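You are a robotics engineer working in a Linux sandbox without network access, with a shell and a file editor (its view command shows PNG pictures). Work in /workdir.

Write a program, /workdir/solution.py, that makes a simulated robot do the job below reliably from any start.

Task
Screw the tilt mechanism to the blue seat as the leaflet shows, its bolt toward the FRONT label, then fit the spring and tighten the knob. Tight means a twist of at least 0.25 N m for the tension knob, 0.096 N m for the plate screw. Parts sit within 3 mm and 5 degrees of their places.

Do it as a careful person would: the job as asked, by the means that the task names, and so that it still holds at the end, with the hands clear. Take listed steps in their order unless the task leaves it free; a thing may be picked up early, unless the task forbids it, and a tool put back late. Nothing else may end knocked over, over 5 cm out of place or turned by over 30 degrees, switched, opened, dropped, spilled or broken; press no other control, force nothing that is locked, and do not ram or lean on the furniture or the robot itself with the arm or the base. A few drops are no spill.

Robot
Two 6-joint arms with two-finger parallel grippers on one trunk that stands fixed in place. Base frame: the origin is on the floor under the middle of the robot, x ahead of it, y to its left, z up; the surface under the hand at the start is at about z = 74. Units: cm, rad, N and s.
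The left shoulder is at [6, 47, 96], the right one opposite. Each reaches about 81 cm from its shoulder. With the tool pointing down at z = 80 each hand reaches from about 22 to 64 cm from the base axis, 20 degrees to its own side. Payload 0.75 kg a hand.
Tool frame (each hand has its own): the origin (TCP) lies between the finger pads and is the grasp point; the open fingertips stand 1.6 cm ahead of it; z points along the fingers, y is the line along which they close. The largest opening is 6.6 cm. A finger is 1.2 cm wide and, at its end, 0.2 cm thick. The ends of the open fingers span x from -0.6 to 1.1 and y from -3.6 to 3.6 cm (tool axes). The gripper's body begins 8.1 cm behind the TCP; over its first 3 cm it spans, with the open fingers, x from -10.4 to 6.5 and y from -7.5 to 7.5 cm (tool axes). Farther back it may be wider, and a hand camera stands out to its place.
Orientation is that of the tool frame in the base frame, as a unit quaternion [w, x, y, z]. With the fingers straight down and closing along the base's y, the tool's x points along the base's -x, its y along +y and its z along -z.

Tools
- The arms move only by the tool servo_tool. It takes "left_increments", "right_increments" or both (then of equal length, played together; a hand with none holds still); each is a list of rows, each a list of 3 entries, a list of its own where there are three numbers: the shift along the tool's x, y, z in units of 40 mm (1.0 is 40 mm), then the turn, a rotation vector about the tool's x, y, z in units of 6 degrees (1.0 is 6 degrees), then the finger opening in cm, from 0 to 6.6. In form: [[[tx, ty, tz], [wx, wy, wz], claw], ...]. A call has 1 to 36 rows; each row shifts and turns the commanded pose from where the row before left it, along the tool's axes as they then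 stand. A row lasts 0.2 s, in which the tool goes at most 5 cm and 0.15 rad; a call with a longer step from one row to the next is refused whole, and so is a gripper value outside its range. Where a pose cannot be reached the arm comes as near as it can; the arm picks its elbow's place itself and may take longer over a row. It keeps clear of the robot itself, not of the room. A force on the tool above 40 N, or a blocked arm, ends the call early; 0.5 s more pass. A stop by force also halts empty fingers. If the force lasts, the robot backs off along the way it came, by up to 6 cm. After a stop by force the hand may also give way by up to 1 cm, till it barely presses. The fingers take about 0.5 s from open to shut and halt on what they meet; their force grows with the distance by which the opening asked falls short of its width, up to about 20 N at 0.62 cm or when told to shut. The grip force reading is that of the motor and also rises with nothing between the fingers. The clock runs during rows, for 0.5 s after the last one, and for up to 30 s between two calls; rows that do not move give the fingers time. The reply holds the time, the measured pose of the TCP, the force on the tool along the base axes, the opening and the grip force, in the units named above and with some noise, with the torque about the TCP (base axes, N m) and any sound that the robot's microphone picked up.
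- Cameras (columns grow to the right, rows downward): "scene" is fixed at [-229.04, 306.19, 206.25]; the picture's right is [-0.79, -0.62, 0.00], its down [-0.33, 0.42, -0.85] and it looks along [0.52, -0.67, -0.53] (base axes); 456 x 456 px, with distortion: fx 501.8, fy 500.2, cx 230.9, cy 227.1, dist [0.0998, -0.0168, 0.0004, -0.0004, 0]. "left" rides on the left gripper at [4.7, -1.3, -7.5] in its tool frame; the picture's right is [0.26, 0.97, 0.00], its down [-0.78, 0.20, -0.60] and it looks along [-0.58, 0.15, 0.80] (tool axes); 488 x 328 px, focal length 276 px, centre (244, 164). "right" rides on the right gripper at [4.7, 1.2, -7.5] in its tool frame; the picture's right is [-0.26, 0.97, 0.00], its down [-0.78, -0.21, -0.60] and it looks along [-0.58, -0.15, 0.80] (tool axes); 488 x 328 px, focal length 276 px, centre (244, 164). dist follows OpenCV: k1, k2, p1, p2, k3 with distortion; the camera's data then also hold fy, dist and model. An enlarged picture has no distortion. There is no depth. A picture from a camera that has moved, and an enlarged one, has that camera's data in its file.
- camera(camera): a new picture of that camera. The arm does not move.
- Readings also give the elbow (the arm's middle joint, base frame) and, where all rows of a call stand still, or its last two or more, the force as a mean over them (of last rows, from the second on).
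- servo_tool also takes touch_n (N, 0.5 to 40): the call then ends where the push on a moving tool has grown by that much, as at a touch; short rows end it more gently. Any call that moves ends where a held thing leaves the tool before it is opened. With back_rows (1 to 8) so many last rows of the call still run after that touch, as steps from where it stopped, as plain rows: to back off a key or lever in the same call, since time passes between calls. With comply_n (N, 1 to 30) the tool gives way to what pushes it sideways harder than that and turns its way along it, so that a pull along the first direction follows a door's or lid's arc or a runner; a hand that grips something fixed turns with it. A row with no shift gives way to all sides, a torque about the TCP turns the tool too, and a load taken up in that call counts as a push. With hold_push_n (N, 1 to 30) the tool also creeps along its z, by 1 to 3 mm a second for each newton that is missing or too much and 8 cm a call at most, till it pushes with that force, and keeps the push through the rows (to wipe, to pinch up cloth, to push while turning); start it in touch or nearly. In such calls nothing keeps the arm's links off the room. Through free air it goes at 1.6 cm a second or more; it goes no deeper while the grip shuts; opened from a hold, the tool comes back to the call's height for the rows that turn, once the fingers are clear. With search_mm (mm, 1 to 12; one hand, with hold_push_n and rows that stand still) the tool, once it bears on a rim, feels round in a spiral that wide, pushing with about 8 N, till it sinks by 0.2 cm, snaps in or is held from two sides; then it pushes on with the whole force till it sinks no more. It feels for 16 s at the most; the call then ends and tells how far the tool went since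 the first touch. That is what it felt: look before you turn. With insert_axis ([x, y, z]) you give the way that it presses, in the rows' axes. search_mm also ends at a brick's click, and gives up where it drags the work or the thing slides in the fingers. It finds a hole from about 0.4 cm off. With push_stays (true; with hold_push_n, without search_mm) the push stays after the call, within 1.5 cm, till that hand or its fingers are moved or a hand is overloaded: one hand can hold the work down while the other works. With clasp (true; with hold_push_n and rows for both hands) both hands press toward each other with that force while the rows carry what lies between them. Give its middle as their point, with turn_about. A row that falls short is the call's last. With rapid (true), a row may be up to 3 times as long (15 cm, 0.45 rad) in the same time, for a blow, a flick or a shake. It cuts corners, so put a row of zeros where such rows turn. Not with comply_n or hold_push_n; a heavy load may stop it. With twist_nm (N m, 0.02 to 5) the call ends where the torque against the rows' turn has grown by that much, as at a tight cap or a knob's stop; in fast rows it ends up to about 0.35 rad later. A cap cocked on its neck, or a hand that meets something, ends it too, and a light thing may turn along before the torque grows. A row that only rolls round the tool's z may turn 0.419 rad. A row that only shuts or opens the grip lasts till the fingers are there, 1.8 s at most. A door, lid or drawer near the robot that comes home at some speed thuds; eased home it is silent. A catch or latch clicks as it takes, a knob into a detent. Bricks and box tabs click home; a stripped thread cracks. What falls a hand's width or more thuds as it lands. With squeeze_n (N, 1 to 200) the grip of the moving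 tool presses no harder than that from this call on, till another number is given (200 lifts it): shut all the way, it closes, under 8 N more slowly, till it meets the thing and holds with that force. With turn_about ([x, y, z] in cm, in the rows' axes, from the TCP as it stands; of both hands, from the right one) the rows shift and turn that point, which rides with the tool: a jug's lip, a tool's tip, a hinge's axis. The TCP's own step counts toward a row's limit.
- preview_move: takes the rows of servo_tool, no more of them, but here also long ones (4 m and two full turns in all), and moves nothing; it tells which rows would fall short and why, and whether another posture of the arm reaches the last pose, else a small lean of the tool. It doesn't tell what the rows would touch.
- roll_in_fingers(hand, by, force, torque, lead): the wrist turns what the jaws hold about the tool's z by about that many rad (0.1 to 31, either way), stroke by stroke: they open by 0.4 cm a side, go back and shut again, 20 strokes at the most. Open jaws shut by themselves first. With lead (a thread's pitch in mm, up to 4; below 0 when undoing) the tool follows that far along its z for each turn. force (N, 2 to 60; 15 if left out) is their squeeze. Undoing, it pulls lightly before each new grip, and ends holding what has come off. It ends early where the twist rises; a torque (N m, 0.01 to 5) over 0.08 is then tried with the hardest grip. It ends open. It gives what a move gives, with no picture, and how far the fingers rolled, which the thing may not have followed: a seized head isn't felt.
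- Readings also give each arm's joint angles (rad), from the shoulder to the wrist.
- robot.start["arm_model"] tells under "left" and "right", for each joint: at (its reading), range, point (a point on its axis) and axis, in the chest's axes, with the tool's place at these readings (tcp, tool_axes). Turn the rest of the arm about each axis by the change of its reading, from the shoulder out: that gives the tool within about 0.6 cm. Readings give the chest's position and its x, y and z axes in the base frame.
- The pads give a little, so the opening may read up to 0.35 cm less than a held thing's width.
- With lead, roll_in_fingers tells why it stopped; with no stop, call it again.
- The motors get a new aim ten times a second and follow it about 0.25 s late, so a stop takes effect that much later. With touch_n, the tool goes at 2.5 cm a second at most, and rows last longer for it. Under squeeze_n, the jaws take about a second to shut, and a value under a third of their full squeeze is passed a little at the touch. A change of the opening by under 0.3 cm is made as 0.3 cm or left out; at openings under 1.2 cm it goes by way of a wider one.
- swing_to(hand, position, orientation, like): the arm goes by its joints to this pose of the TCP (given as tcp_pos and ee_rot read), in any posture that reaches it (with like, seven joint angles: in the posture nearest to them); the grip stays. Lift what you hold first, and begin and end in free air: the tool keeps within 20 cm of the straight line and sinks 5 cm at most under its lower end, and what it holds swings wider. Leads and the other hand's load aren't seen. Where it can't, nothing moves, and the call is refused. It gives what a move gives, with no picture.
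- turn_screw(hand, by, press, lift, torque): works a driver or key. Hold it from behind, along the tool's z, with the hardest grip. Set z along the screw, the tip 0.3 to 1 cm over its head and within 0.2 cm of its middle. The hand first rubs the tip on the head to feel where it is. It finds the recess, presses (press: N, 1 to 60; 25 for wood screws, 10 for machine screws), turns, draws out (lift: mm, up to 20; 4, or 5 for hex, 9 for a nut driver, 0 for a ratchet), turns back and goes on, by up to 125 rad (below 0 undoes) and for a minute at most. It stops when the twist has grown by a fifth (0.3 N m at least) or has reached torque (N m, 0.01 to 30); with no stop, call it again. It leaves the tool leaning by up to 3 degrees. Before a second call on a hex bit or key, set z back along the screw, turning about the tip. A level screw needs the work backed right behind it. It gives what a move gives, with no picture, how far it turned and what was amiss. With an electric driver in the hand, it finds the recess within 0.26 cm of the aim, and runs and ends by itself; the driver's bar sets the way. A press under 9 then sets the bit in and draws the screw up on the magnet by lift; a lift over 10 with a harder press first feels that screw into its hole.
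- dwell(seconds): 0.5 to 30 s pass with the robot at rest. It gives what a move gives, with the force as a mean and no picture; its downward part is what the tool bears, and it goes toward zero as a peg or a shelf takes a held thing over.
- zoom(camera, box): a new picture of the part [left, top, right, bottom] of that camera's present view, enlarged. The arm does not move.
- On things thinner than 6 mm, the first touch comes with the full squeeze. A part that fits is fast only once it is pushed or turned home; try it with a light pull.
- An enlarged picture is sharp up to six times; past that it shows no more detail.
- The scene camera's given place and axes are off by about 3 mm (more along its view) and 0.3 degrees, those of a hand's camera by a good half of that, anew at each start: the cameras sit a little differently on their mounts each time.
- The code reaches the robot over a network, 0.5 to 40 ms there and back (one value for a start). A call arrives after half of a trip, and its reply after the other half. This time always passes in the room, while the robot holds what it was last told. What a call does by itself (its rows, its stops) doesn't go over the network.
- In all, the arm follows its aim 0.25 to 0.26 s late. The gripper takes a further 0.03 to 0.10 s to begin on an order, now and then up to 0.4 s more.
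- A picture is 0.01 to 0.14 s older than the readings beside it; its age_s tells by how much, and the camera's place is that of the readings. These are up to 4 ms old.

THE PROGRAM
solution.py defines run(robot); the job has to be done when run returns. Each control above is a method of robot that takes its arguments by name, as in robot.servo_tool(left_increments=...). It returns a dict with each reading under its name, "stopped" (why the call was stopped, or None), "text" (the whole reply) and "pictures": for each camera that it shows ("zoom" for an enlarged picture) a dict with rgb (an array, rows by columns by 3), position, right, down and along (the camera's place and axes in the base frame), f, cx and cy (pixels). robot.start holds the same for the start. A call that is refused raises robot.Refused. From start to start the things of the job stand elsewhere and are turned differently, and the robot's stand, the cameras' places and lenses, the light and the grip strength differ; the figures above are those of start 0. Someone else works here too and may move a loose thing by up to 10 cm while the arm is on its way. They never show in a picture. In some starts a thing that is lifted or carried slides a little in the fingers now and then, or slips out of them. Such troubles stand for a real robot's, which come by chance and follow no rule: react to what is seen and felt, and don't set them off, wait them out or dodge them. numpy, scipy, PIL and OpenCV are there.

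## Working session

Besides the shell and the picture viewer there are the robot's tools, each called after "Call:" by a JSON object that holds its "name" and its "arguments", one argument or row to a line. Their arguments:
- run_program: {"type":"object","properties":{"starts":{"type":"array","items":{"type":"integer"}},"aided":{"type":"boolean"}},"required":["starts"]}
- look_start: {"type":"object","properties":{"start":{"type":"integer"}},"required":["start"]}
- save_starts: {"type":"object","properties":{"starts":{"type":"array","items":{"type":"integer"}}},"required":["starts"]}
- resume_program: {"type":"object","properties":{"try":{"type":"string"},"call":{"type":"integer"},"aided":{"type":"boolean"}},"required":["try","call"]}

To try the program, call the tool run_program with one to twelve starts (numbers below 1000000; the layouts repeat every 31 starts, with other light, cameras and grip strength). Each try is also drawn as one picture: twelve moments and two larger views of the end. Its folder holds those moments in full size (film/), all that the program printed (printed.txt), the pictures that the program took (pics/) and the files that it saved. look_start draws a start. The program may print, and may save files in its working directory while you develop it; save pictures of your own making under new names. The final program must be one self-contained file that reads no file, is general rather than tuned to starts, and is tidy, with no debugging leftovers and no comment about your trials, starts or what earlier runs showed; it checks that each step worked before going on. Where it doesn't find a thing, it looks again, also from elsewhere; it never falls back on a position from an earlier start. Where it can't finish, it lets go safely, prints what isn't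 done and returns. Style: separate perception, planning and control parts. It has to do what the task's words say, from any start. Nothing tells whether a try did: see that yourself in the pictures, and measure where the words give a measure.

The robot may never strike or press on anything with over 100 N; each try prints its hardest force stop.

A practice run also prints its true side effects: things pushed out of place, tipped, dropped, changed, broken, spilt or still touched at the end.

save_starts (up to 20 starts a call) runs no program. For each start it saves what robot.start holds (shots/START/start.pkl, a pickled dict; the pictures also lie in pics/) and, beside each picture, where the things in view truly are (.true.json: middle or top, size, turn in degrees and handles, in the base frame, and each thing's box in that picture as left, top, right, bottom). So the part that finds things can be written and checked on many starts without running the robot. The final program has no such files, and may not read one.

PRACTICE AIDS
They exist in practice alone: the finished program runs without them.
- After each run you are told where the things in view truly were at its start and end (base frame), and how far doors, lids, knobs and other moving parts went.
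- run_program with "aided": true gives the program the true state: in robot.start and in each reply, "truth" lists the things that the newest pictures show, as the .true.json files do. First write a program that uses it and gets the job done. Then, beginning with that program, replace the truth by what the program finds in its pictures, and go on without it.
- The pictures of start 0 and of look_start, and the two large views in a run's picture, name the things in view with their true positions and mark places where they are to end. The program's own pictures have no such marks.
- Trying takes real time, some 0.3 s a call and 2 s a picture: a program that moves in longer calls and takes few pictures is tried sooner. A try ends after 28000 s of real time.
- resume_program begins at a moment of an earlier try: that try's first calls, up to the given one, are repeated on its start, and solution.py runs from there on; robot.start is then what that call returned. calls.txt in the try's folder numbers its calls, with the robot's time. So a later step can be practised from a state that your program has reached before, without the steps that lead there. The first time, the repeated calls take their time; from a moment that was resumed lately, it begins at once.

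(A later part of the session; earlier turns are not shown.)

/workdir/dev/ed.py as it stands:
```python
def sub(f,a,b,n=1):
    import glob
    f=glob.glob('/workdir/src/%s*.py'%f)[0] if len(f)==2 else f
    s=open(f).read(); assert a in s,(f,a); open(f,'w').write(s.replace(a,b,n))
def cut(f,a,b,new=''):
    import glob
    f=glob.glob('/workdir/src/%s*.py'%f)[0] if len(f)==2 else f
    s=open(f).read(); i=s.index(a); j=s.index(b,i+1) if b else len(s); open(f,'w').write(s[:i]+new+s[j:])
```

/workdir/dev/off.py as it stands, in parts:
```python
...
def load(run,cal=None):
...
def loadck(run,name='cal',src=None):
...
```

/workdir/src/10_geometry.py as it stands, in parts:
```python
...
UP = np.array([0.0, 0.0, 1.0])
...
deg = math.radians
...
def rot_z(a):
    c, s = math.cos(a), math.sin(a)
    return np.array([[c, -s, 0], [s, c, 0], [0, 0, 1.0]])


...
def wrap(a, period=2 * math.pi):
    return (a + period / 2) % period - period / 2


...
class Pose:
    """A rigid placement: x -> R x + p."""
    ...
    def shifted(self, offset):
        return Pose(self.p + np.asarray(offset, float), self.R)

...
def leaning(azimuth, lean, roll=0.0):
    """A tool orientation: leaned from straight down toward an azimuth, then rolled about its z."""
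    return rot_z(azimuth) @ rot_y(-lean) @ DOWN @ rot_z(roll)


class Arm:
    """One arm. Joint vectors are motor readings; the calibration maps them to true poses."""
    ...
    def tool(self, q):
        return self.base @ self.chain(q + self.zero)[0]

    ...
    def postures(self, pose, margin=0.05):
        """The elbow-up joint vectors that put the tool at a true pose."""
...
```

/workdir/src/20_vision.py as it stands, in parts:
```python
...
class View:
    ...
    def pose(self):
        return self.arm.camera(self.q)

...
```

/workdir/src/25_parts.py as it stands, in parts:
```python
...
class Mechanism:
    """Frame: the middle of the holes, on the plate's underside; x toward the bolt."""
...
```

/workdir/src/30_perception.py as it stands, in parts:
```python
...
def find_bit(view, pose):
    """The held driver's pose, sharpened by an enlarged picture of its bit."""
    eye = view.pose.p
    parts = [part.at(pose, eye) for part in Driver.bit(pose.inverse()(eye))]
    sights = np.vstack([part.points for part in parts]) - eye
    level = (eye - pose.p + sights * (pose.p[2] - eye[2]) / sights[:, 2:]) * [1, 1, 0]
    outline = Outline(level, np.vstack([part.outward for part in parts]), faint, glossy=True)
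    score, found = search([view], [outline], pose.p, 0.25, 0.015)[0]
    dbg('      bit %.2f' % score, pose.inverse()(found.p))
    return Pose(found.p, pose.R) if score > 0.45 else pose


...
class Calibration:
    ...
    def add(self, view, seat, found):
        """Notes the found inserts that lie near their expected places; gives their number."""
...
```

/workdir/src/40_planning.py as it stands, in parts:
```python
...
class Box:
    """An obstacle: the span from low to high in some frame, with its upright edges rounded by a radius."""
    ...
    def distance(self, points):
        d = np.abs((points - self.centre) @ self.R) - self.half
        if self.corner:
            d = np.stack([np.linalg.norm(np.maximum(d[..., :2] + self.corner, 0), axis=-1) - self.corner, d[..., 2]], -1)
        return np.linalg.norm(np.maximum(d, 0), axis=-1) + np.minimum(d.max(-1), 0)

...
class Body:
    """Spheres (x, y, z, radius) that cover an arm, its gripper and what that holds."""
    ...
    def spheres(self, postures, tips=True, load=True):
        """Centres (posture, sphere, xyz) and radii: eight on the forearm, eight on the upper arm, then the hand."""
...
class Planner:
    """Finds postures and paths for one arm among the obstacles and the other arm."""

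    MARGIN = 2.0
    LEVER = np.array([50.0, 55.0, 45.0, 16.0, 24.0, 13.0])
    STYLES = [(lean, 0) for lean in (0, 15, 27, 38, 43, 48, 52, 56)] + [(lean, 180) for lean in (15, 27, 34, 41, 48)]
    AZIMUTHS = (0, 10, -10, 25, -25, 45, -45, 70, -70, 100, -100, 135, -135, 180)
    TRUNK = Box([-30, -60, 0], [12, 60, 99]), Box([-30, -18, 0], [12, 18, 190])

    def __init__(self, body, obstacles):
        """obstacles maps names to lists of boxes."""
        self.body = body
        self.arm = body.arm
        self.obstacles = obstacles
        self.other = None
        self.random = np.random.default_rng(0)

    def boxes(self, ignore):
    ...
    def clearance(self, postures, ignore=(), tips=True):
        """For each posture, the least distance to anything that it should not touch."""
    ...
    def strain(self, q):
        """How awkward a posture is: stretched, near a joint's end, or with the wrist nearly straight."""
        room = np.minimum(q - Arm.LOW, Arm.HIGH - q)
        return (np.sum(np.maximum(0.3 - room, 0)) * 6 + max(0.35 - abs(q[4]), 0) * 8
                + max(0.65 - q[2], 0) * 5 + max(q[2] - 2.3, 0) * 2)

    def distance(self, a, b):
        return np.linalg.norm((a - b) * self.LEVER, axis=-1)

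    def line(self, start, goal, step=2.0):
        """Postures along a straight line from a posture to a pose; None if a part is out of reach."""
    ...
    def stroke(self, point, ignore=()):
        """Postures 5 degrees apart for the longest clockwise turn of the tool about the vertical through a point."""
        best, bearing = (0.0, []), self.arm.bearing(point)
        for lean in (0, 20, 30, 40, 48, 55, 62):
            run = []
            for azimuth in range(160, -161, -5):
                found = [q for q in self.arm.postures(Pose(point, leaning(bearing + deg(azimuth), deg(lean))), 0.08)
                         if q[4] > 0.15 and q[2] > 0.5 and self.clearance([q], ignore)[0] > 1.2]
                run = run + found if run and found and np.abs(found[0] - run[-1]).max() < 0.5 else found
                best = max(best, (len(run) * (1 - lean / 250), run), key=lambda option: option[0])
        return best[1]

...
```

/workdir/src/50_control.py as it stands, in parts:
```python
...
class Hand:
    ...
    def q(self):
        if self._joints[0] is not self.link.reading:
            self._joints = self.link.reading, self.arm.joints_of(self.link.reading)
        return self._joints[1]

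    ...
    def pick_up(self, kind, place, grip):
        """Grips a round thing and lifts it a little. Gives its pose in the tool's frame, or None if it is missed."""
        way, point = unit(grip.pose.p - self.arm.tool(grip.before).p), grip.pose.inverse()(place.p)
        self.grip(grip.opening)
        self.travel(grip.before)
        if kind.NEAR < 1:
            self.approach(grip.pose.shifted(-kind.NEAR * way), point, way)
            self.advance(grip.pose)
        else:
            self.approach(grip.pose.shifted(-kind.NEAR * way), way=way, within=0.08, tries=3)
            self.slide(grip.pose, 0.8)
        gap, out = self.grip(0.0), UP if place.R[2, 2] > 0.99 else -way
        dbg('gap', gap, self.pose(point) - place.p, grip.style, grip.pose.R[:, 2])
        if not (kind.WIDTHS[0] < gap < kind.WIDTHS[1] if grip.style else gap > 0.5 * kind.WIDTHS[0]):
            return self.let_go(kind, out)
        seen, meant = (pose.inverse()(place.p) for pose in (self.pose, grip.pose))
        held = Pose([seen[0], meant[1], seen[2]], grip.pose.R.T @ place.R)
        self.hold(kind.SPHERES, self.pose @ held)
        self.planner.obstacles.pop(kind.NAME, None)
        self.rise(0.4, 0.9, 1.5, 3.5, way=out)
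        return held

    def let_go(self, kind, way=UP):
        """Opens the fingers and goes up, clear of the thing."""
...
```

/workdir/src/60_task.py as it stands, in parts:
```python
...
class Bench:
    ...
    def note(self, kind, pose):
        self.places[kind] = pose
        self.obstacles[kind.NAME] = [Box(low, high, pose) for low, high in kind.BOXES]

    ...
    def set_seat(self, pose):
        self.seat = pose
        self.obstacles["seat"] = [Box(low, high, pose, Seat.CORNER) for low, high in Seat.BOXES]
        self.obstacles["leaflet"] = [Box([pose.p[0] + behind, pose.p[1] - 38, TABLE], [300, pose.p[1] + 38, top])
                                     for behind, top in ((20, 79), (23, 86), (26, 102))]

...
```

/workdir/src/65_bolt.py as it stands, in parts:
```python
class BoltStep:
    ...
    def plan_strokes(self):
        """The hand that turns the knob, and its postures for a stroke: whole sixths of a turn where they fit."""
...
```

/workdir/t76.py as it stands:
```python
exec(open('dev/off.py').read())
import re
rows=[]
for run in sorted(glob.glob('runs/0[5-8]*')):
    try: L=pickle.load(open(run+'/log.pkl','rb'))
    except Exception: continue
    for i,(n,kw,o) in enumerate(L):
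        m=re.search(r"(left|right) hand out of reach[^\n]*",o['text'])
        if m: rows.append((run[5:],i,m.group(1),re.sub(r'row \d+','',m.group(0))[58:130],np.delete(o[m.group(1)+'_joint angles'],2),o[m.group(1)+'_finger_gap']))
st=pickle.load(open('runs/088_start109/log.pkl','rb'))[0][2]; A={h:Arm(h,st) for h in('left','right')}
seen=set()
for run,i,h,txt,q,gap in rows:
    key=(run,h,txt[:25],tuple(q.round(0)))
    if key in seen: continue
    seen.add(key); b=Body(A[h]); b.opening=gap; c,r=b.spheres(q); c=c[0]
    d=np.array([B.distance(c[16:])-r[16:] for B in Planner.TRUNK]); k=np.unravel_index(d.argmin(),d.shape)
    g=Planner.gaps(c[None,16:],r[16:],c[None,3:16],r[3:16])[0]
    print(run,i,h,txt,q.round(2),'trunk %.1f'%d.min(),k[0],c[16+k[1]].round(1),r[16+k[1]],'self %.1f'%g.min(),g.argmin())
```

```bash
cd /workdir && cat src/62_mechanism.py && sed -n 1,249p src/10_geometry.py
```

```text
class MechanismStep:
    """Carries the mechanism onto the seat and lines its holes up with the inserts."""

    GOOD, FAIR = 0.13, 0.18
    LIFTING_REACH = 35.0
    FINGERTIP = np.array([0.0, 0.0, 1.3])

    def __init__(self, bench):
        self.bench = bench
        self.hand = bench.left

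    @property
    def place(self):
        return self.bench.places[Mechanism]

    def lifting_place(self):
        """Where the mechanism is near enough to the shoulder to be lifted high."""
        out = (self.place.p - self.hand.arm.shoulder) * [1, 1, 0]
        return self.place.shifted(-unit(out) * max(0.0, norm(out) - self.LIFTING_REACH))

    def plan_carry(self):
        """A grip, the postures over the mechanism and over the seat, and the place nearest its own that they reach."""
        seat, hand, options = self.bench.seat, self.hand, []
        for grip, short in itertools.product(Mechanism.GRIPS, (0, 2, 4, 6, 8, 10)):
            place = seat.shifted(short * unit((hand.arm.shoulder - seat.p) * [1, 1, 0]))
            stands = (hand.planner.stands(pose @ grip, -UP, back, [Mechanism.NAME])
                      for pose, back in ((self.place, 8.0), (self.lifting_place(), 9.0), (place, 2.5)))
            for take, lift, put in itertools.product(*stands):
                if min(take[1][4] * lift[1][4], lift[2][4] * put[1][4]) > 0 and abs(take[1] - put[1]).max() < 3.5:
                    cost = max(take[0], lift[0], put[0]) + 2 * (1 + grip.R[2, 2]) + 0.1 * short + (short > 0)
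                    options.append((cost, grip, take[2], put[2], place))
        if not options:
            raise Failure("no grip carries the mechanism to the seat")
        return min(options, key=lambda option: option[0])[1:]

    def pushers(self, spot, way):
        """The ways to push at a spot with shut fingers, or with the left hand astride the housing; the cheapest first."""
        found = []
        for hand in (self.bench.left, self.bench.right):
            opening, hand.body.opening = hand.body.opening, 0.0
            for turn, lean, roll in itertools.product(range(-120, 121, 30), (0, 14, 28, 40, 50), (0, 90, 180, 270)):
                R = leaning(math.atan2(way[1], way[0]) + deg(turn), deg(lean), deg(roll))
                overhang = max(0.0, R[:, 2] @ way / R[2, 2])
                pose = Pose(spot - (1.2 + overhang) * way - R @ self.FINGERTIP, R)
                for strain, q, over in hand.planner.stands(pose, -UP, 3.0, ["other arm"], 0.7)[:1]:
                    cost = strain + (lean / 50) ** 2 + 2 * overhang + 0.1 * np.abs(q[3:]).sum()
                    found.append((cost + 0.3 * (hand is not self.hand), hand, pose, over, 0.0))
            hand.body.opening = opening
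        for pose in (self.place @ grip for grip in Mechanism.GRIPS):
            if norm(np.cross(spot - pose.p, way)[2]) < 0.1 and abs(way @ pose.R[:, 1]) > 0.99:
                for strain, q, over in self.hand.planner.stands(pose, -UP, 6.0, [Mechanism.NAME, "other arm"])[:1]:
                    found.append((strain + 2 + pose.R[2, 2], self.hand, pose, over, Hand.OPEN))
        return sorted(found, key=lambda pusher: pusher[0])

    def plan_push(self):
        """The first of a few pushes that together bring the mechanism to its place: its pusher, way, length and effect."""
        place, seat = self.place, self.bench.seat
        middle, arm = Mechanism.MIDDLE_OF_WEIGHT, norm(Seat.HOLES[0])
        wanted = np.r_[place.inverse()(seat(middle))[:2] - middle[:2], arm * wrap(seat.yaw - place.yaw)]
        spots, ways = Mechanism.PUSHES[:, 0], Mechanism.PUSHES[:, 1]
        levers = np.cross(spots - middle, ways)[:, 2]
        effects = np.c_[ways[:, :2], arm * levers / Mechanism.GYRATION ** 2]
        usable = np.ones(len(spots), bool)
        while usable.any():
            amounts = nnls(np.vstack([effects.T, np.full(len(spots), 0.06)]) * usable, np.r_[wanted, 0])[0]
            k = int((amounts * (1 + np.abs(levers) / 4)).argmax())
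            way = place.R @ ways[k]
            pushers = self.pushers(place(spots[k]), way)
            dbg('plan', wanted, amounts.round(2), k, [(p[1].name, round(p[0], 1), p[4]) for p in pushers[:1]])
            if pushers and amounts[k] > 0:
                length = min(amounts[k] * (0.8 if way[0] > 0.5 else 1.0), 3.0)
                effect = np.r_[place.R[:2, :2] @ effects[k, :2], 0, 0, 0, effects[k, 2] / arm] * length
                return pushers[0][1:], way, length * (1 + (levers[k] / Mechanism.GYRATION) ** 2), effect
            usable[k if amounts[k] > 0 else slice(None)] = False
        raise Failure("no hand reaches to push the mechanism into place")

    def straddle(self, pose):
        self.hand.approach(pose.shifted(4.0 * UP), within=0.05, tries=4)
        self.hand.slide(pose, 0.6)

    def take(self, grip):
        """Grips the mechanism from just above; gives the grip as it came out, or None."""
        hand = self.hand
        self.straddle(self.place @ grip)
        if abs(hand.grip(0.0) - Mechanism.WIDTH) > 0.3:
            dbg('gap', hand.gap)
            self.let_go()
            return None
        dbg('gap', hand.gap, hand.pose.p - (self.place @ grip).p)
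        hand.hold(Mechanism.SPHERES, self.place, Mechanism.WEIGHT)
        return self.place.inverse() @ hand.pose

    def let_go(self):
        self.hand.release(Hand.OPEN)
        self.hand.slide(self.hand.pose.shifted(4 * UP))

    def carry(self):
        """Brings the mechanism from the table onto the seat."""
        bench, hand = self.bench, self.hand
        for _ in range(5):
            grip, over, target, place = self.plan_carry()
            hand.travel(over)
            shift = bench.check(Mechanism, [hand.picture()])
            if shift is None:
                bench.find(hand, Mechanism, [self.place.p], 14)
            elif shift < 1.0 and (grip := self.take(grip)):
                break
        else:
            raise Failure("the mechanism could not be gripped")
        del bench.obstacles[Mechanism.NAME]
        hand.body.weight = Mechanism.WEIGHT / 3
        hand.slide(self.lifting_place() @ grip)
        hand.body.weight = Mechanism.WEIGHT
        hand.slide((self.lifting_place() @ grip).shifted(9 * UP))
        hand.travel(target)
        hand.slide((place @ grip).shifted(-0.2 * UP), 0.4)
        hand.body.weight = 0.0
        hand.relax()
        lies = hand.pose @ grip.inverse()
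        dbg('lies', lies.p - place.p, lies.yaw - place.yaw)
        bench.note(Mechanism, Pose([*lies.p[:2], Seat.TOP], rot_z(lies.yaw)))
        self.let_go()

    def push(self):
        (hand, pose, over, opening), way, length, effect = self.plan_push()
        bench = self.bench
        bench.make_room(hand, over)
        hand.grip(opening)
        hand.travel(over)
        if opening:
            self.straddle(pose)
            moved = hand.shove(pose.R.T @ way * -opening / 2, way, length, 0.45)
        else:
            hand.approach(pose.shifted(0.6 * UP), self.FINGERTIP, within=0.1, tries=2)
            hand.step(pose)
            moved = hand.shove(self.FINGERTIP, way, length, 0.8)
        dbg('pushed', hand.name, pose.R[:, 2], way, '%.2f of %.2f' % (moved, length), effect * moved / length)
        bench.note(Mechanism, self.place.nudged(effect * moved / length))
        hand.slide(hand.pose.shifted(4.5 * UP))
        hand.grip(Hand.OPEN)
        if hand is not self.hand:
            bench.park(hand)

    def sight(self, half):
        """For the holes that show: their places in the model, where they lie, and where the inserts below them lie."""
        found = []
        for hole in Seat.HOLES:
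            spot = self.place(hole)
            seen = self.bench.inspect(self.hand, spot, lambda view: find_hole_and_nut(view, spot, half))
            if seen is not None:
                found.append((hole, *seen))
        return np.array(found).reshape(-1, 3, 3).transpose(1, 0, 2)

    def measure(self):
        """Finds the mechanism on the seat by its holes; gives how far the worst one lies from its insert."""
        bench = self.bench
        for half in (1.0, 0.7, 0.7, 1.0):
            model, holes, nuts = self.sight(half)
            pose = fit_some(model, holes, 0.2)
            if pose is None:
                bench.find(self.hand, Mechanism, [self.place.p], 10)
                continue
            bench.note(Mechanism, pose)
            seat = fit_some(model, nuts, 0.2)
            if seat is not None and apart(seat, bench.seat) > 0.35:
                bench.set_seat(seat)
            pose = fit_some(model, bench.seat(model) + holes - nuts, 0.05)
            dbg('measure', self.place.p - bench.seat.p, pose and (pose.p - bench.seat.p, round(pose.yaw - bench.seat.yaw, 4)))
            if pose is not None:
                bench.note(Mechanism, pose)
            if pose is not None or apart(self.place, bench.seat) > 0.45:
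                return apart(self.place, bench.seat)
        raise Failure("the mechanism's holes and the inserts are not seen")

    def recover(self):
        """Lets go, and finds the mechanism where it has come to lie."""
        hand = self.hand
        below = hand.pose.p * [1, 1, 0]
        self.let_go()
        self.bench.obstacles[Mechanism.NAME] = [Box(below + [-16, -16, TABLE], below + [16, 16, hand.pose.p[2] - 2])]
        self.bench.find(hand, Mechanism, [below + TABLE * UP, below + Seat.TOP * UP], 10)

    def run(self):
        bench = self.bench
        bench.park(bench.right)
        bench.find(self.hand, Mechanism, [np.array([bench.seat.p[0], 40.0, TABLE])], 16)
        del bench.obstacles["unseen on the left"]
        for attempt in range(24):
            try:
                if self.place.p[2] < Seat.TOP - 1:
                    self.carry()
                else:
                    miss = self.measure()
                    dbg('MISS', miss)
                    if miss < (self.GOOD if attempt < 14 else self.FAIR):
                        return
                    self.push()
            except (Dropped, Bumped) as trouble:
                dbg('TROUBLE', trouble)  # dbg
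                self.recover()
        raise Failure("the mechanism's holes could not be lined up")
import contextlib
import itertools
import math
from collections import namedtuple

import cv2
import numpy as np
from scipy.optimize import least_squares, nnls
from scipy.spatial import ConvexHull
from scipy.spatial.transform import Rotation

# ======================================================================================
# Geometry and arm kinematics (cm, rad)
# ======================================================================================

UP = np.array([0.0, 0.0, 1.0])
DOWN = np.diag([-1.0, 1.0, -1.0])
deg = math.radians


class Failure(Exception):
    """A step could not be done."""


def rot_x(a):
    c, s = math.cos(a), math.sin(a)
    return np.array([[1.0, 0, 0], [0, c, -s], [0, s, c]])


def rot_y(a):
    c, s = math.cos(a), math.sin(a)
    return np.array([[c, 0, s], [0, 1.0, 0], [-s, 0, c]])


def rot_z(a):
    c, s = math.cos(a), math.sin(a)
    return np.array([[c, -s, 0], [s, c, 0], [0, 0, 1.0]])


def exp_rot(v):
    return cv2.Rodrigues(np.asarray(v, float).reshape(3, 1))[0]


def log_rot(R):
    return Rotation.from_matrix(R).as_rotvec()


def nearest_rotation(M):
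    u, _, vt = np.linalg.svd(M)
    return u @ vt


def unit(v):
    return np.asarray(v, float) / np.linalg.norm(v)


def norm(v):
    return float(np.linalg.norm(v))


def wrap(a, period=2 * math.pi):
    return (a + period / 2) % period - period / 2


def turn_between(a, b):
    """The shortest rotation that takes direction a to direction b."""
    a, b = unit(a), unit(b)
    axis = np.cross(a, b)
    return exp_rot(axis / max(norm(axis), 1e-12) * math.atan2(norm(axis), a @ b))


class Pose:
    """A rigid placement: x -> R x + p."""

    def __init__(self, p=(0.0, 0.0, 0.0), R=None):
        self.p = np.array(p, float)
        self.R = np.eye(3) if R is None else np.array(R, float)

    def __call__(self, points):
        return np.asarray(points, float) @ self.R.T + self.p

    def __matmul__(self, other):
        return Pose(self(other.p), self.R @ other.R)

    def inverse(self):
        return Pose(-self.R.T @ self.p, self.R.T)

    def shifted(self, offset):
        return Pose(self.p + np.asarray(offset, float), self.R)

    def nudged(self, v):
        """Shifted by v[:3] and turned about its own origin by the rotation vector v[3:]."""
        return Pose(self.p + v[:3], exp_rot(v[3:6]) @ self.R)

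    def turned_about(self, point, R):
        return Pose(point + R @ (self.p - point), R @ self.R)

    def toward(self, other, share):
        return self.nudged(np.r_[other.p - self.p, log_rot(other.R @ self.R.T)] * share)

    @property
    def yaw(self):
        return math.atan2(self.R[1, 0], self.R[0, 0])


def leaning(azimuth, lean, roll=0.0):
    """A tool orientation: leaned from straight down toward an azimuth, then rolled about its z."""
    return rot_z(azimuth) @ rot_y(-lean) @ DOWN @ rot_z(roll)


class Arm:
    """One arm. Joint vectors are motor readings; the calibration maps them to true poses."""

    LOW = np.array([-3.054, -1.815, 0.035, -3.054, -1.833, -3.054])
    HIGH = np.array([3.054, 1.222, 3.107, 3.054, 2.199, 3.054])
    # Spread of the calibration: joint zeros, shift and tilt of the base, shift and turn of the camera.
    SPREAD = np.array([0.015, 0.01, 0.01, 0.03, 0.03, 0.05, 0.15, 0.15, 0.2] + [0.006] * 2 + [0.22] * 3 + [0.003] * 3)

    def __init__(self, name, start):
        model = start["arm_model"][name]
        points = np.array(model["point"])
        self.name = name
        self.side = 1.0 if name == "right" else -1.0
        self.shoulder = np.round(points[1] + start["chest position"], 1)
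        self.upper = np.array([5.96, 0.0, 30.0])
        self.fore = 30.0
        self.hand = 19.97
        s = self.side
        self.nominal_mount = Pose([4.714, 1.25 * s, -7.51], nearest_rotation(
            [[-0.2563 * s, -0.7760, -0.5764], [0.9666, -0.2057 * s, -0.1529 * s], [0.0, -0.5963, 0.8028]]))
        self.calibrate(np.zeros(len(self.SPREAD)))

    def calibrate(self, values):
        self.values = np.array(values)
        self.zero = self.values[:6]
        tilt = exp_rot([values[9], values[10], 0.0])
        self.base = Pose(self.shoulder + values[6:9] - tilt @ self.shoulder, tilt)
        self.mount = self.nominal_mount.nudged(self.values[11:17])

    def chain(self, q):
        """Nominal tool pose, a point on each joint's axis, and the axes."""
        s = self.side
        R1 = rot_z(s * q[0])
        R2 = R1 @ rot_y(q[1])
        R3 = R2 @ rot_y(q[2])
        R4 = R3 @ rot_z(s * q[3])
        R5 = R4 @ rot_y(q[4])
        R6 = R5 @ rot_z(s * q[5])
        elbow = self.shoulder + R2 @ self.upper
        wrist = elbow + R3[:, 2] * self.fore
        points = np.array([self.shoulder, self.shoulder, elbow, wrist, wrist, wrist])
        axes = np.array([s * UP, R1[:, 1], R1[:, 1], s * R3[:, 2], R4[:, 1], s * R5[:, 2]])
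        return Pose(wrist + R6[:, 2] * self.hand, R6), points, axes

    def links(self, postures):
        """For many postures at once: true elbows, wrists and tool orientations."""
        q = np.atleast_2d(postures) + self.zero
        s = self.side
        upper = Rotation.from_euler("ZY", np.c_[s * q[:, 0], q[:, 1]]).as_matrix()
        fore = Rotation.from_euler("ZY", np.c_[s * q[:, 0], q[:, 1] + q[:, 2]]).as_matrix()
        tool = fore @ Rotation.from_euler("ZYZ", q[:, 3:] * [s, 1, s]).as_matrix()
        elbow = self.shoulder + upper @ self.upper
        return self.base(elbow), self.base(elbow + fore[:, :, 2] * self.fore), self.base.R @ tool

    def tool(self, q):
        return self.base @ self.chain(q + self.zero)[0]

    def bearing(self, point):
        """The azimuth in which a point lies from the shoulder."""
        return math.atan2(point[1] - self.shoulder[1], point[0] - self.shoulder[0])

    def camera(self, q):
        return self.tool(q) @ self.mount

    def jacobian(self, q, point=(0.0, 0.0, 0.0)):
        pose, points, axes = self.chain(q)
        return np.vstack([np.cross(axes, pose(point) - points).T, axes.T])

    def weight(self, q):
        """The torque (N m) that the arm's own weight puts on each joint."""
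        pose, points, axes = self.chain(q)
        parts = (0.3 * points[1] + 0.7 * points[2], 7.8, 2), ((points[2] + points[3]) / 2, 5.4, 3), \
            (pose([-0.5, 0, -11]), 7.4, 6)
        return sum((np.cross(place - points, -newtons * UP) * axes).sum(1) * (np.arange(6) < joints)
                   for place, newtons, joints in parts) / 100

    def joints_of(self, reply):
        """The joint readings, sharpened by the finer reading of the tool's pose."""
        q = np.delete(np.array(reply[self.name + "_joint angles"], float), 2)
        w, x, y, z = reply[self.name + "_ee_rot"]
        pose, J = self.chain(q)[0], self.jacobian(q)
        turn = log_rot(Rotation.from_quat([x, y, z, w]).as_matrix() @ pose.R.T)
        A = np.vstack([J[:3] / 0.012, J[3:] / 0.0008, np.eye(6) / 0.0006])
        b = np.r_[(reply[self.name + "_tcp_pos"] - pose.p) / 0.012, turn / 0.0008, np.zeros(6)]
        return q + np.linalg.lstsq(A, b, rcond=None)[0]

    def postures(self, pose, margin=0.05):
        """The elbow-up joint vectors that put the tool at a true pose."""
        pose = self.base.inverse() @ pose
        d = pose.p - pose.R[:, 2] * self.hand - self.shoulder
        length, offset = norm(self.upper), math.atan2(self.upper[0], self.upper[2])
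        c = (d @ d - length ** 2 - self.fore ** 2) / (2 * length * self.fore)
        if abs(c) >= 1:
            return []
        bend, pan = math.acos(c), math.atan2(d[1], d[0])
        lift = (math.atan2(math.hypot(d[0], d[1]), d[2]) - offset
                - math.atan2(self.fore * math.sin(bend), length + self.fore * c))
        M = (rot_z(pan) @ rot_y(lift + bend + offset)).T @ pose.R
        found = []
        for k in (1.0, -1.0):
            q = np.array([self.side * pan, lift, bend + offset,
                          self.side * math.atan2(k * M[1, 2], k * M[0, 2]),
                          k * math.acos(min(1.0, max(-1.0, M[2, 2]))),
                          self.side * math.atan2(k * M[2, 1], -k * M[2, 0])])
            if (q > self.LOW + margin).all() and (q < self.HIGH - margin).all():
                found.append(q - self.zero)
        return found

    def between(self, a, b, count):
        """Postures from a to b on which the tool turns evenly about one axis; None if the wrist cannot follow."""
        path = np.linspace(a, b, count) + self.zero
        begin, end = self.chain(path[0])[0].R, self.chain(path[-1])[0].R
        tool = Rotation.from_rotvec(np.outer(np.linspace(0, 1, count), log_rot(end @ begin.T))).as_matrix() @ begin
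        fore = Rotation.from_euler("ZY", np.c_[self.side * path[:, 0], path[:, 1] + path[:, 2]]).as_matrix()
        M, k = fore.transpose(0, 2, 1) @ tool, math.copysign(1.0, path[0, 4])
        path[:, 3] = self.side * np.arctan2(k * M[:, 1, 2], k * M[:, 0, 2])
        path[:, 4] = k * np.arccos(M[:, 2, 2].clip(-1, 1))
        path[:, 5] = self.side * np.arctan2(k * M[:, 2, 1], -k * M[:, 2, 0])
        path -= self.zero
        smooth = np.abs(np.diff(path, axis=0)).max() < 0.5 and norm(path[-1] - b) < 0.01
        return path if smooth and (path > self.LOW + 0.02).all() and (path < self.HIGH - 0.02).all() else None

    def without_shoulder(self, q, pose, point, swivel):
        """A posture with the shoulder's lift as in q, in which a point of the tool lies as in a pose.

        The tool tilts as little as needed, or, with swivel, turns about the vertical instead.
        """
        weights = np.array([1.0, 1.0, 1.0, 20.0, 20.0, 0.3]) if swivel else np.array([1.0, 1.0, 1.0, 1.0, 1.0, 1.0])
        for _ in range(12):
            now = self.tool(q)
            miss = np.r_[pose(point) - now(point), log_rot(pose.R @ now.R.T)] * weights
            change = np.insert(np.linalg.lstsq(np.delete(self.jacobian(q, point), 1, 1) * weights[:, None], miss, rcond=None)[0], 1, 0.0)
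            q = q + change * min(1.0, 0.1 / (np.abs(change).max() + 1e-9))
        return q

    def solve(self, pose, near, margin=0.05):
        """The posture for a pose that lies nearest to another one, or None."""
        return min(self.postures(pose, margin), key=lambda q: norm(q - near), default=None)
```

```bash
cd /workdir && timeout 500 python t76.py | tail -20; grep -h REFUSED runs/08*/o.txt | sed 's/^#[0-9]* //' | cut -c1-170 | sed 's/[0-9.-]\+/N/g' | sort | uniq -c
```

```text
081_start53 125 right   (: the arm would meet the robot's body; short by 0.9 cm and 0.052 rad) [1.16 0.35 1.96 0.08 0.84 1.7 ] trunk 2.3 0 [ 16.1 -16.4  90.5] 1.8 self 9.2 23
088_start109 378 right   (: the arm would meet the robot's body; short by 0.5 cm and 0.0 rad) [ 1.18  0.4   2.24 -0.7   1.    2.69] trunk 3.0 0 [ 16.8 -26.3  84.9] 1.8 self 8.2 23
    280 REFUSED swing_to it found no way there; nothing moved
```

View /workdir/start0/pics/000_scene.png

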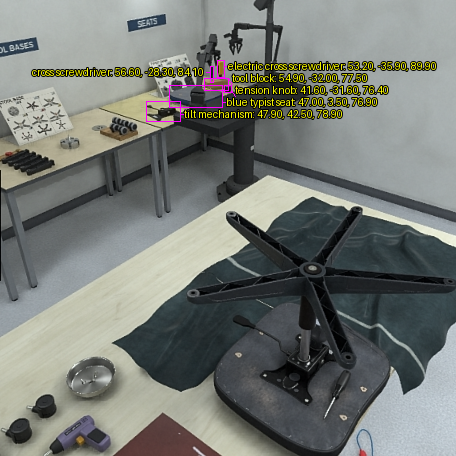

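```bash
cd /workdir && cat > t77.py <<'E'
exec(open('dev/off.py').read())
st=pickle.load(open('runs/088_start109/log.pkl','rb'))[0][2]; A={h:Arm(h,st) for h in('left','right')}
pts=[]
for run in sorted(glob.glob('runs/0[7-8]*')):
    try: L=pickle.load(open(run+'/log.pkl','rb'))
    except Exception: continue
    for h in A:
        Q=np.array([np.delete(o[h+'_joint angles'],2) for n,kw,o in L if n=='swing_to' and kw['hand']==h and h+'_joint angles' in o]).reshape(-1,6)
        if not len(Q): continue
        b=Body(A[h]); b.opening=2.4; c,r=b.spheres(Q); d=Planner.TRUNK[0].distance(c[:,16:])-r[16:]
        for i in np.flatnonzero(d.min(1)<6):
            k=d[i].argmin(); pts.append((run[5:],h,round(d[i,k],1),c[i,16+k].round(0),r[16+k]))
seen=set()
for p in sorted(pts,key=lambda p:p[2]):
    key=(p[0],tuple((p[3]/3).round()))
    if key not in seen: seen.add(key); print(p)
    if len(seen)>40: break
E
timeout 550 python t77.py; grep -n 'bring\|head\|Fail\|gap' runs/088_start109/o.txt | sed -n 1,40p | cut -c1-150
```

```text
('079_start34', 'left', np.float64(2.1), array([17., -4., 99.]), np.float64(3.2))
('088_start109', 'right', np.float64(2.2), array([ 16., -23.,  90.]), np.float64(1.8))
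('081_start53', 'right', np.float64(2.4), array([18., -1., 93.]), np.float64(3.2))
('088_start109', 'right', np.float64(2.6), array([ 16., -24.,  88.]), np.float64(1.8))
('088_start109', 'right', np.float64(2.8), array([ 17., -23.,  85.]), np.float64(1.8))
('088_start109', 'right', np.float64(2.8), array([ 17., -26.,  85.]), np.float64(1.8))
('088_start109', 'right', np.float64(2.8), array([ 17., -23.,  87.]), np.float64(1.8))
('081_start53', 'right', np.float64(2.9), array([ 17., -15.,  92.]), np.float64(1.8))
('088_start109', 'right', np.float64(2.9), array([ 17., -26.,  87.]), np.float64(1.8))
('077_start11', 'left', np.float64(3.0), array([17., 49., 98.]), np.float64(1.8))
('088_start109', 'right', np.float64(3.1), array([ 17., -23.,  96.]), np.float64(1.8))
('081_start53', 'right', np.float64(3.2), array([ 18., -19.,  87.]), np.float64(3.2))
('082_start53', 'right', np.float64(3.3), array([ 17., -18.,  88.]), np.float64(1.8))
('088_start102', 'right', np.float64(3.3), array([ 19., -28.,  99.]), np.float64(3.2))
('079_start19', 'right', np.float64(3.4), array([ 19., -42.,  93.]), np.float64(3.2))
('082_start53', 'right', np.float64(3.4), array([ 19., -12.,  93.]), np.float64(3.2))
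('085_start42', 'right', np.float64(3.4), array([ 19., -26.,  85.]), np.float64(3.2))
('088_start102', 'right', np.float64(3.5), array([ 19., -25.,  88.]), np.float64(3.2))
('088_start103', 'right', np.float64(3.5), array([ 18.,   6., 102.]), np.float64(3.2))
('079_start42', 'right', np.float64(3.6), array([ 18., -32., 103.]), np.float64(3.2))
('079_start53', 'right', np.float64(3.6), array([19., -2., 92.]), np.float64(3.2))
('081_start53', 'right', np.float64(3.6), array([17., -3., 96.]), np.float64(1.8))
('085_start42', 'right', np.float64(3.6), array([ 17., -26.,  94.]), np.float64(1.8))
('088_start109', 'right', np.float64(3.6), array([ 17., -27.,  92.]), np.float64(1.8))
('077_start20', 'right', np.float64(3.7), array([ 19., -34.,  99.]), np.float64(3.2))
('077_start22', 'right', np.float64(3.7), array([19., -3., 93.]), np.float64(3.2))
('082_start53', 'right', np.float64(3.8), array([ 18., -22.,  93.]), np.float64(1.8))
('085_start42', 'right', np.float64(3.8), array([ 18., -18.,  98.]), np.float64(1.8))
('088_start106', 'left', np.float64(3.8), array([ 19.,  -3., 100.]), np.float64(3.2))
('088_start107', 'left', np.float64(3.8), array([19., -4., 95.]), np.float64(3.2))
('088_start109', 'right', np.float64(3.8), array([ 18., -25.,  89.]), np.float64(1.8))
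('081_start53', 'right', np.float64(3.9), array([ 19., -11.,  93.]), np.float64(3.2))
('088_start106', 'left', np.float64(3.9), array([19., 40., 95.]), np.float64(3.2))
('077_start11', 'right', np.float64(4.0), array([ 17., -13.,  92.]), np.float64(1.4))
('079_start42', 'right', np.float64(4.0), array([ 17., -13.,  92.]), np.float64(1.4))
('088_start109', 'right', np.float64(4.0), array([ 18., -27.,  90.]), np.float64(1.8))
('079_start42', 'right', np.float64(4.3), array([ 20., -16., 100.]), np.float64(3.5))
('079_start32', 'left', np.float64(4.4), array([20., 26., 95.]), np.float64(3.2))
('086_start42', 'right', np.float64(4.4), array([ 20., -12.,  89.]), np.float64(3.2))
('088_start105', 'left', np.float64(4.4), array([20.,  2., 99.]), np.float64(3.5))
('077_start20', 'left', np.float64(4.5), array([20.,  1., 99.]), np.float64(3.5))
3:#134 gap 5.59 [ 0.059 -0.035 -0.026]
35:#261       head 0.97 [0.04 0.   0.  ]
36:#261 bring right 3 [-0.226 -0.127 -0.966] [-0.05   0.254 -0.966]
37:#269 gap 0.97 [-0.049  0.048 -0.015] (15, 180) [-0.226 -0.127 -0.966]
40:#290       head 0.77 [ 0.02 -0.04  0.  ]
42:#292 bring left 1 [ 0.121 -0.229 -0.966] [ 0.208 -0.154 -0.966]
43:#304 gap 0.97 [-0.022  0.051 -0.239] (15, 0) [ 0.121 -0.229 -0.966]
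46:#324       head 0.81 [0.02 0.04 0.  ]
48:#329       head 0.95 [-0.06  0.02  0.  ]
49:#329 bring right 0 [-0.208 -0.154 -0.966] [ 0.009  0.259 -0.966]
50:#343 gap 0.97 [-0.015  0.03  -0.081] (15, 180) [-0.208 -0.154 -0.966]
53:#369       head 0.46 [-0.12  0.    0.  ]
55:#373       head 0.98 [-0.14 -0.04  0.  ]
56:#373 bring right 2 [ 0.332 -0.518 -0.788] [ 0.265  0.556 -0.788]
66:#394 gap 0.0 [ 0.072 -0.179  1.153] (38, 0) [ 0.332 -0.518 -0.788]
68:#405       head 0.96 [ 0.   -0.04  0.  ]
69:#405 bring right 2 [ 0.374 -0.489 -0.788] [ 0.265  0.556 -0.788]
79:#426 gap 0.0 [ 0.163 -0.011  1.127] (38, 0) [ 0.374 -0.489 -0.788]
81:#435       head 0.96 [-0.04 -0.04  0.  ]
82:#435 bring right 2 [ 0.331 -0.519 -0.788] [ 0.265  0.556 -0.788]
93:#456 gap 0.0 [ 0.032 -0.158  1.068] (38, 0) [ 0.331 -0.519 -0.788]
95:#466       head 0.95 [-0.02 -0.04  0.  ]
96:#466 bring right 2 [ 0.375 -0.489 -0.788] [ 0.265  0.556 -0.788]
106:#487 gap 0.0 [0.05  0.015 1.096] (38, 0) [ 0.375 -0.489 -0.788]
108:#497       head 0.95 [-0.04 -0.02  0.  ]
109:#497 bring right 2 [ 0.331 -0.519 -0.788] [ 0.265  0.556 -0.788]
122:#518 gap 0.0 [-0.07  -0.304  1.137] (38, 0) [ 0.331 -0.519 -0.788]
126:#530       head 0.96 [ 0.02 -0.02  0.  ]
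127:#530 bring right 2 [ 0.374 -0.489 -0.788] [ 0.265  0.556 -0.788]
137:#551 gap 0.0 [-0.021 -0.016  1.069] (38, 0) [ 0.374 -0.489 -0.788]
139:#561       head 0.95 [-0.06 -0.04  0.  ]
140:#561 bring right 2 [ 0.331 -0.519 -0.788] [ 0.265  0.556 -0.788]
153:#582 gap 0.0 [-0.155 -0.351  1.142] (38, 0) [ 0.331 -0.519 -0.788]
157:#593       head 0.96 [-0.04 -0.04  0.  ]
158:#593 bring right 2 [ 0.375 -0.488 -0.788] [ 0.265  0.556 -0.788]
168:#613 gap 0.0 [ 0.007 -0.011  1.002] (38, 0) [ 0.375 -0.488 -0.788]
170:#623       head 0.95 [-0.06 -0.04  0.  ]
171:#623 bring right 2 [ 0.331 -0.519 -0.788] [ 0.265  0.556 -0.788]
183:#644 gap 0.0 [-0.025 -0.256  1.118] (38, 0) [ 0.331 -0.519 -0.788]
191:#657       head 0.95 [-0.02 -0.06  0.  ]
```

```bash
cd /workdir && cp -r src src_bak_2230 && python - <<'E'
exec(open('dev/ed.py').read())
sub('40','''                found = [q for q in self.arm.postures(Pose(point, leaning(bearing + deg(azimuth), deg(lean))), 0.08)
                         if q[4] > 0.15 and q[2] > 0.5 and self.clearance([q], ignore)[0] > 1.2]
''','''                pose = Pose(point, leaning(bearing + deg(azimuth), deg(lean)))
                found = [q for q in self.arm.postures(pose, 0.08) if q[4] > 0.15 and q[2] > 0.5
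                         and self.clearance([q], ignore)[0] > 1.2 and self.line(q, pose.shifted(5.5 * UP))]
''')
sub('40','''TRUNK = Box([-30, -60, 0], [12, 60, 99]), Box([-30, -18, 0], [12, 18, 190])''','''TRUNK = Box([-30, -60, 0], [12, 60, 99]), Box([-30, -40, 0], [15.2, 40, 95]), Box([-30, -18, 0], [12, 18, 190])''')
sub('40','''        self.other = None
        self.random''','''        self.other = None
        self.shunned = np.zeros((0, 6))
        self.random''')
sub('40','''        """How awkward a posture is: stretched, near a joint's end, or with the wrist nearly straight."""
        room = np.minimum(q - Arm.LOW, Arm.HIGH - q)
        return (np.sum(np.maximum(0.3 - room, 0)) * 6 + max(0.35 - abs(q[4]), 0) * 8
                + max(0.65 - q[2], 0) * 5 + max(q[2] - 2.3, 0) * 2)
''','''        """How awkward a posture is: stretched, near a joint's end, with the wrist nearly straight, or shunned."""
        room = np.minimum(q - Arm.LOW, Arm.HIGH - q)
        return (np.sum(np.maximum(0.3 - room, 0)) * 6 + max(0.35 - abs(q[4]), 0) * 8
                + max(0.65 - q[2], 0) * 5 + max(q[2] - 2.3, 0) * 2 + np.sum(self.distance(self.shunned, q) < 12))

    def shun(self, q):
        """Notes a posture in which something went wrong, so that later plans prefer others."""
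        self.shunned = np.vstack([self.shunned, q])
''')
sub('50','''            return self.let_go(kind, out)
''','''            self.planner.shun(self.q)
            return self.let_go(kind, out)
''')
sub('30','pose.p, 0.25, 0.015)[0]','pose.p, 0.2, 0.015)[0]')
E
cat >> dev/rec2.py <<'E'
Planner.shunned=np.zeros((0,6))
E
cat > t78.py <<'E'
exec(open('dev/off.py').read())
import json
J,V,L=loadck('runs/088_start100','knob')
B=J.B; B.bench=J
h,s=B.plan_strokes(); print(h.name,len(s),B.bolt)
for n in range(31):
    T=json.load(open(glob.glob(f'shots/{n}/pics/*scene.true.json')[0]))
    T=T['things'] if isinstance(T,dict) else T
    seat=[t for t in T if 'seat' in t['name']][0]
    if n==0: print(seat)
    c=seat.get('centre') or seat.get('middle')
    S=Pose([c[0],c[1],79.8],rot_z(deg(seat['yaw'])))
    if abs(wrap(S.yaw+math.pi/2))>1 and n!=2: S=S@Pose(R=rot_z(math.pi))
    J.set_seat(S); J.note(Mechanism,S)
    for k in ('tool block','screw block','electric screwdriver'): J.obstacles.pop(k,None)
    B.bolt=S(Mechanism.BOLT); h,s=B.plan_strokes(); print(n,S.p.round(),round(math.degrees(S.yaw)),h.name,len(s),h.arm.tool(s[0]).R[2,2].round(2))
E
python t78.py
```

```text
right 25 [50.501 -0.309 89.56 ]
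{'name': 'blue typist seat', 'centre': [47.0, 3.5, 76.9], 'size': [36.0, 38.0, 5.8], 'yaw': -90.0, 'tilt': 0, 'foot_top_z': [74.0, 79.8], 'box': [169, 85, 222, 107]}
0 [47.  4. 80.] -90 right 25 -0.87
1 [61.  6. 80.] -92 right 13 -0.57
2 [52.  5. 80.] 93 left 25 -0.94
3 [57.  5. 80.] -90 right 13 -0.67
4 [45.  1. 80.] -89 right 25 -0.94
5 [46.  5. 80.] -91 right 25 -0.77
6 [51.  5. 80.] -89 right 25 -0.67
7 [51.  5. 80.] -94 right 25 -0.67
8 [41. -2. 80.] -93 right 61 -1.0
9 [49.  4. 80.] -95 right 25 -0.67
10 [53.  0. 80.] -90 right 25 -0.67
11 [42.  1. 80.] -89 right 61 -1.0
12 [46.  2. 80.] -92 right 25 -0.77
13 [53.  1. 80.] -86 right 25 -0.67
14 [53.  2. 80.] -89 right 25 -0.67
15 [48.  3. 80.] -94 right 25 -0.77
16 [42.  4. 80.] -95 right 25 -0.87
17 [50.  5. 80.] -85 right 25 -0.67
18 [49.  6. 80.] -92 right 25 -0.67
19 [58.  4. 80.] -85 right 13 -0.57
20 [46. -0. 80.] -92 right 61 -1.0
21 [48.  4. 80.] -94 right 25 -0.77
22 [43. -2. 80.] -96 right 61 -1.0
23 [49.  3. 80.] -90 right 25 -0.77
24 [48.  5. 80.] -86 right 25 -0.77
25 [57.  0. 80.] -90 right 13 -0.67
26 [48.  3. 80.] -90 right 25 -0.77
27 [52.  4. 80.] -89 right 13 -0.67
28 [42.  6. 80.] -88 right 25 -0.77
29 [58.  6. 80.] -89 right 13 -0.57
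30 [48.  5. 80.] -96 right 25 -0.67
```

```bash
cd /workdir && ls runs/088_start105 runs/088_start105/film; grep -n 'driver\|look\|body\|bit\|mouth\|back\|lifted\|handover' runs/088_start105/o.txt | tail -50 | cut -c1-170; grep -i 'electric' runs/088_start105/*.txt | grep -v o.txt | tail -5 | cut -c1-400; grep -h '"name": "electric' -A22 shots/0/pics/*right.true.json | head -60
```

```text
runs/088_start105:
cal.ck
calls.txt
driver.ck
film
film.png
knob.ck
log.pkl
mech.ck
o.txt
pics
printed.txt
right.ck
screws.ck
solution.py
spring.ck
tight.ck

runs/088_start105/film:
00_0s.png
01_47s.png
02_94s.png
03_135s.png
04_218s.png
05_336s.png
06_523s.png
07_680s.png
08_837s.png
09_978s.png
10_1213s.png
11_1433s.png
84:#503 driver None
85:#503 driver (array([-0.135, -0.054, -0.   ]), 0.002732554744387272)
87:#520 lifted [ 0.207 -0.031  9.072] [-0.003  0.001  1.   ] [0.126 0.209 2.154 2.597 0.62  0.354] [False]
90:#525       body 0.75
91:#526       bit 0.63 [-0.032 -0.044  0.001]
92:#526 look [ 0.073  0.188 -0.009] [ 0.767 -0.431 -6.981]
106:#562       body 0.61
107:#563       bit 0.74 [ 0.043 -0.061  0.005]
108:#563 look [-0.128  0.915 -0.448] [3.501 0.896 6.33 ]
123:#601       body 0.65
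124:#602       bit 0.73 [ 0.04  -0.063 -0.   ]
125:#602 look [ 0.121  0.567 -0.237] [ 2.161 -0.464  0.428]
136:#634       body 0.70
137:#635       bit 0.59 [ 0.062 -0.052 -0.001]
138:#635 look [-0.008  0.002  0.021] [-0.04   0.071  0.529]
140:#640       body 0.68
141:#641       bit 0.71 [ 0.041 -0.135  0.002]
142:#641 look [-0.005  0.057 -0.114] [ 0.433 -0.017 -0.34 ]
143:#641 handover [31.127  0.212 86.62 ] [ 0.01  -0.011  1.   ] [0.758 0.319 1.734 1.444 0.984 1.2  ] [ 0.871 -0.144  2.201  2.059  0.416  1.031] [ 0.   0.  19.2]
147:#656       body 0.92
148:#657       bit 0.52 [0.007 0.013 0.   ]
149:#657 look [-0.066  0.027  0.007] [-0.526  0.208  0.226]
164:#692       body 0.90
165:#693       bit 0.53 [0. 0. 0.]
166:#693 look [ 0.021 -0.207  0.001] [-0.564 -0.1   -0.27 ]
177:#723       body 0.89
178:#724       bit 0.48 [0. 0. 0.]
179:#724 look [ 0.028  0.009 -0.014] [ 0.065 -0.089 -0.038]
181:#729       body 0.86
182:#730       bit 0.55 [-0.     0.03   0.001]
183:#730 look [ 0.065 -0.822 -0.478] [-2.599 -0.196  0.09 ]
184:#730 handover [31.445 -0.569 86.202] [-0.006  0.038  0.999] [0.833 0.156 1.881 1.735 0.667 1.234] [0.683 0.071 2.111 1.771 0.877 0.948] [ 0.    0.   14.98]
187:#747       body 0.46
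188:#748       bit 0.01 [-0.253 -0.176  0.029]
189:#748 look [ 2.886 -3.011  1.937] [-10.001 -11.989  -9.176]
190:#749       mouth 0.77 [0.15 0.06 0.  ]
191:#762 back [0.278 0.165 0.348] -0.024833941986399877
192:#765 checkpoint driver call 765 t 837.1 cpu 53
{"time_s": 0.0, "things": [{"name": "blue typist seat", "centre": [47.0, 3.5, 76.9], "size": [36.0, 38.0, 5.8], "yaw": -90.0, "tilt": 0, "foot_top_z": [74.0, 79.8], "box": [381, 0, 488, 82]}, {"name": "tilt mechanism", "centre": [47.9, 42.5, 78.9], "size": [23.9, 28.4, 9.8], "yaw": -103.0, "tilt": 0, "foot_top_z": [74.0, 83.8]}, {"name": "tension knob", "centre": [41.6, -31.6, 76.4], "size": [5.4, 5.4, 4.8], "yaw": -64.0, "tilt": 0, "foot_top_z": [74.0, 78.8], "box": [236, 40, 278, 88]}, {"name": "plate screw", "centre": [33.4, -34.1, 76.2], "size": [1.1, 1.1, 2.0], "yaw": -84.0, "tilt": 0, "foot_top_z": [75.2, 77.2], "box": [219, 0, 229, 6]}, {"name": "electric cross screwdriver", "centre": [53.2, -35.9, 89.9], "size": [4.2, 4.2, 13.4], "yaw": -114.0, "tilt": 0, "foot_top_z": [83.2, 96.6], "box": [227, 161, 272, 254]}, {"name": "way bar (green end pushed in: it drives in; red: o", "centre": [52.7, -35.7, 84.8], "moves": "slides", "axis": [-0.92, 0.4, -0.01], "now": 0.5, "shut_open": [-0.5, 0.5], "box": [244, 153, 252, 167]}, {"name": "cross screwdriver", "centre": [56.6, -28.3, 84.1], "size": [3.2, 2.8, 19.0], "yaw": -114.0, "tilt": 1, "foot_top_z": [74.6, 93.6], "box": [291, 163, 325, 235]}, {"name": "screw block", "centre": [32.9, -28.9, 75.0], "size": [15.0, 4.4, 2.0], "yaw": -84.0, "tilt": 0, "foot_top_z": [74.0, 76.0], "box": [205, 0, 281, 25]}, {"name": "tool block", "centre": [54.9, -32.0, 77.5], "size": [19.0, 7.0, 7.0], "yaw": -114.0, "tilt": 0, "foot_top_z": [74.0, 81.0], "box": [205, 109, 338, 187]}]}
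```

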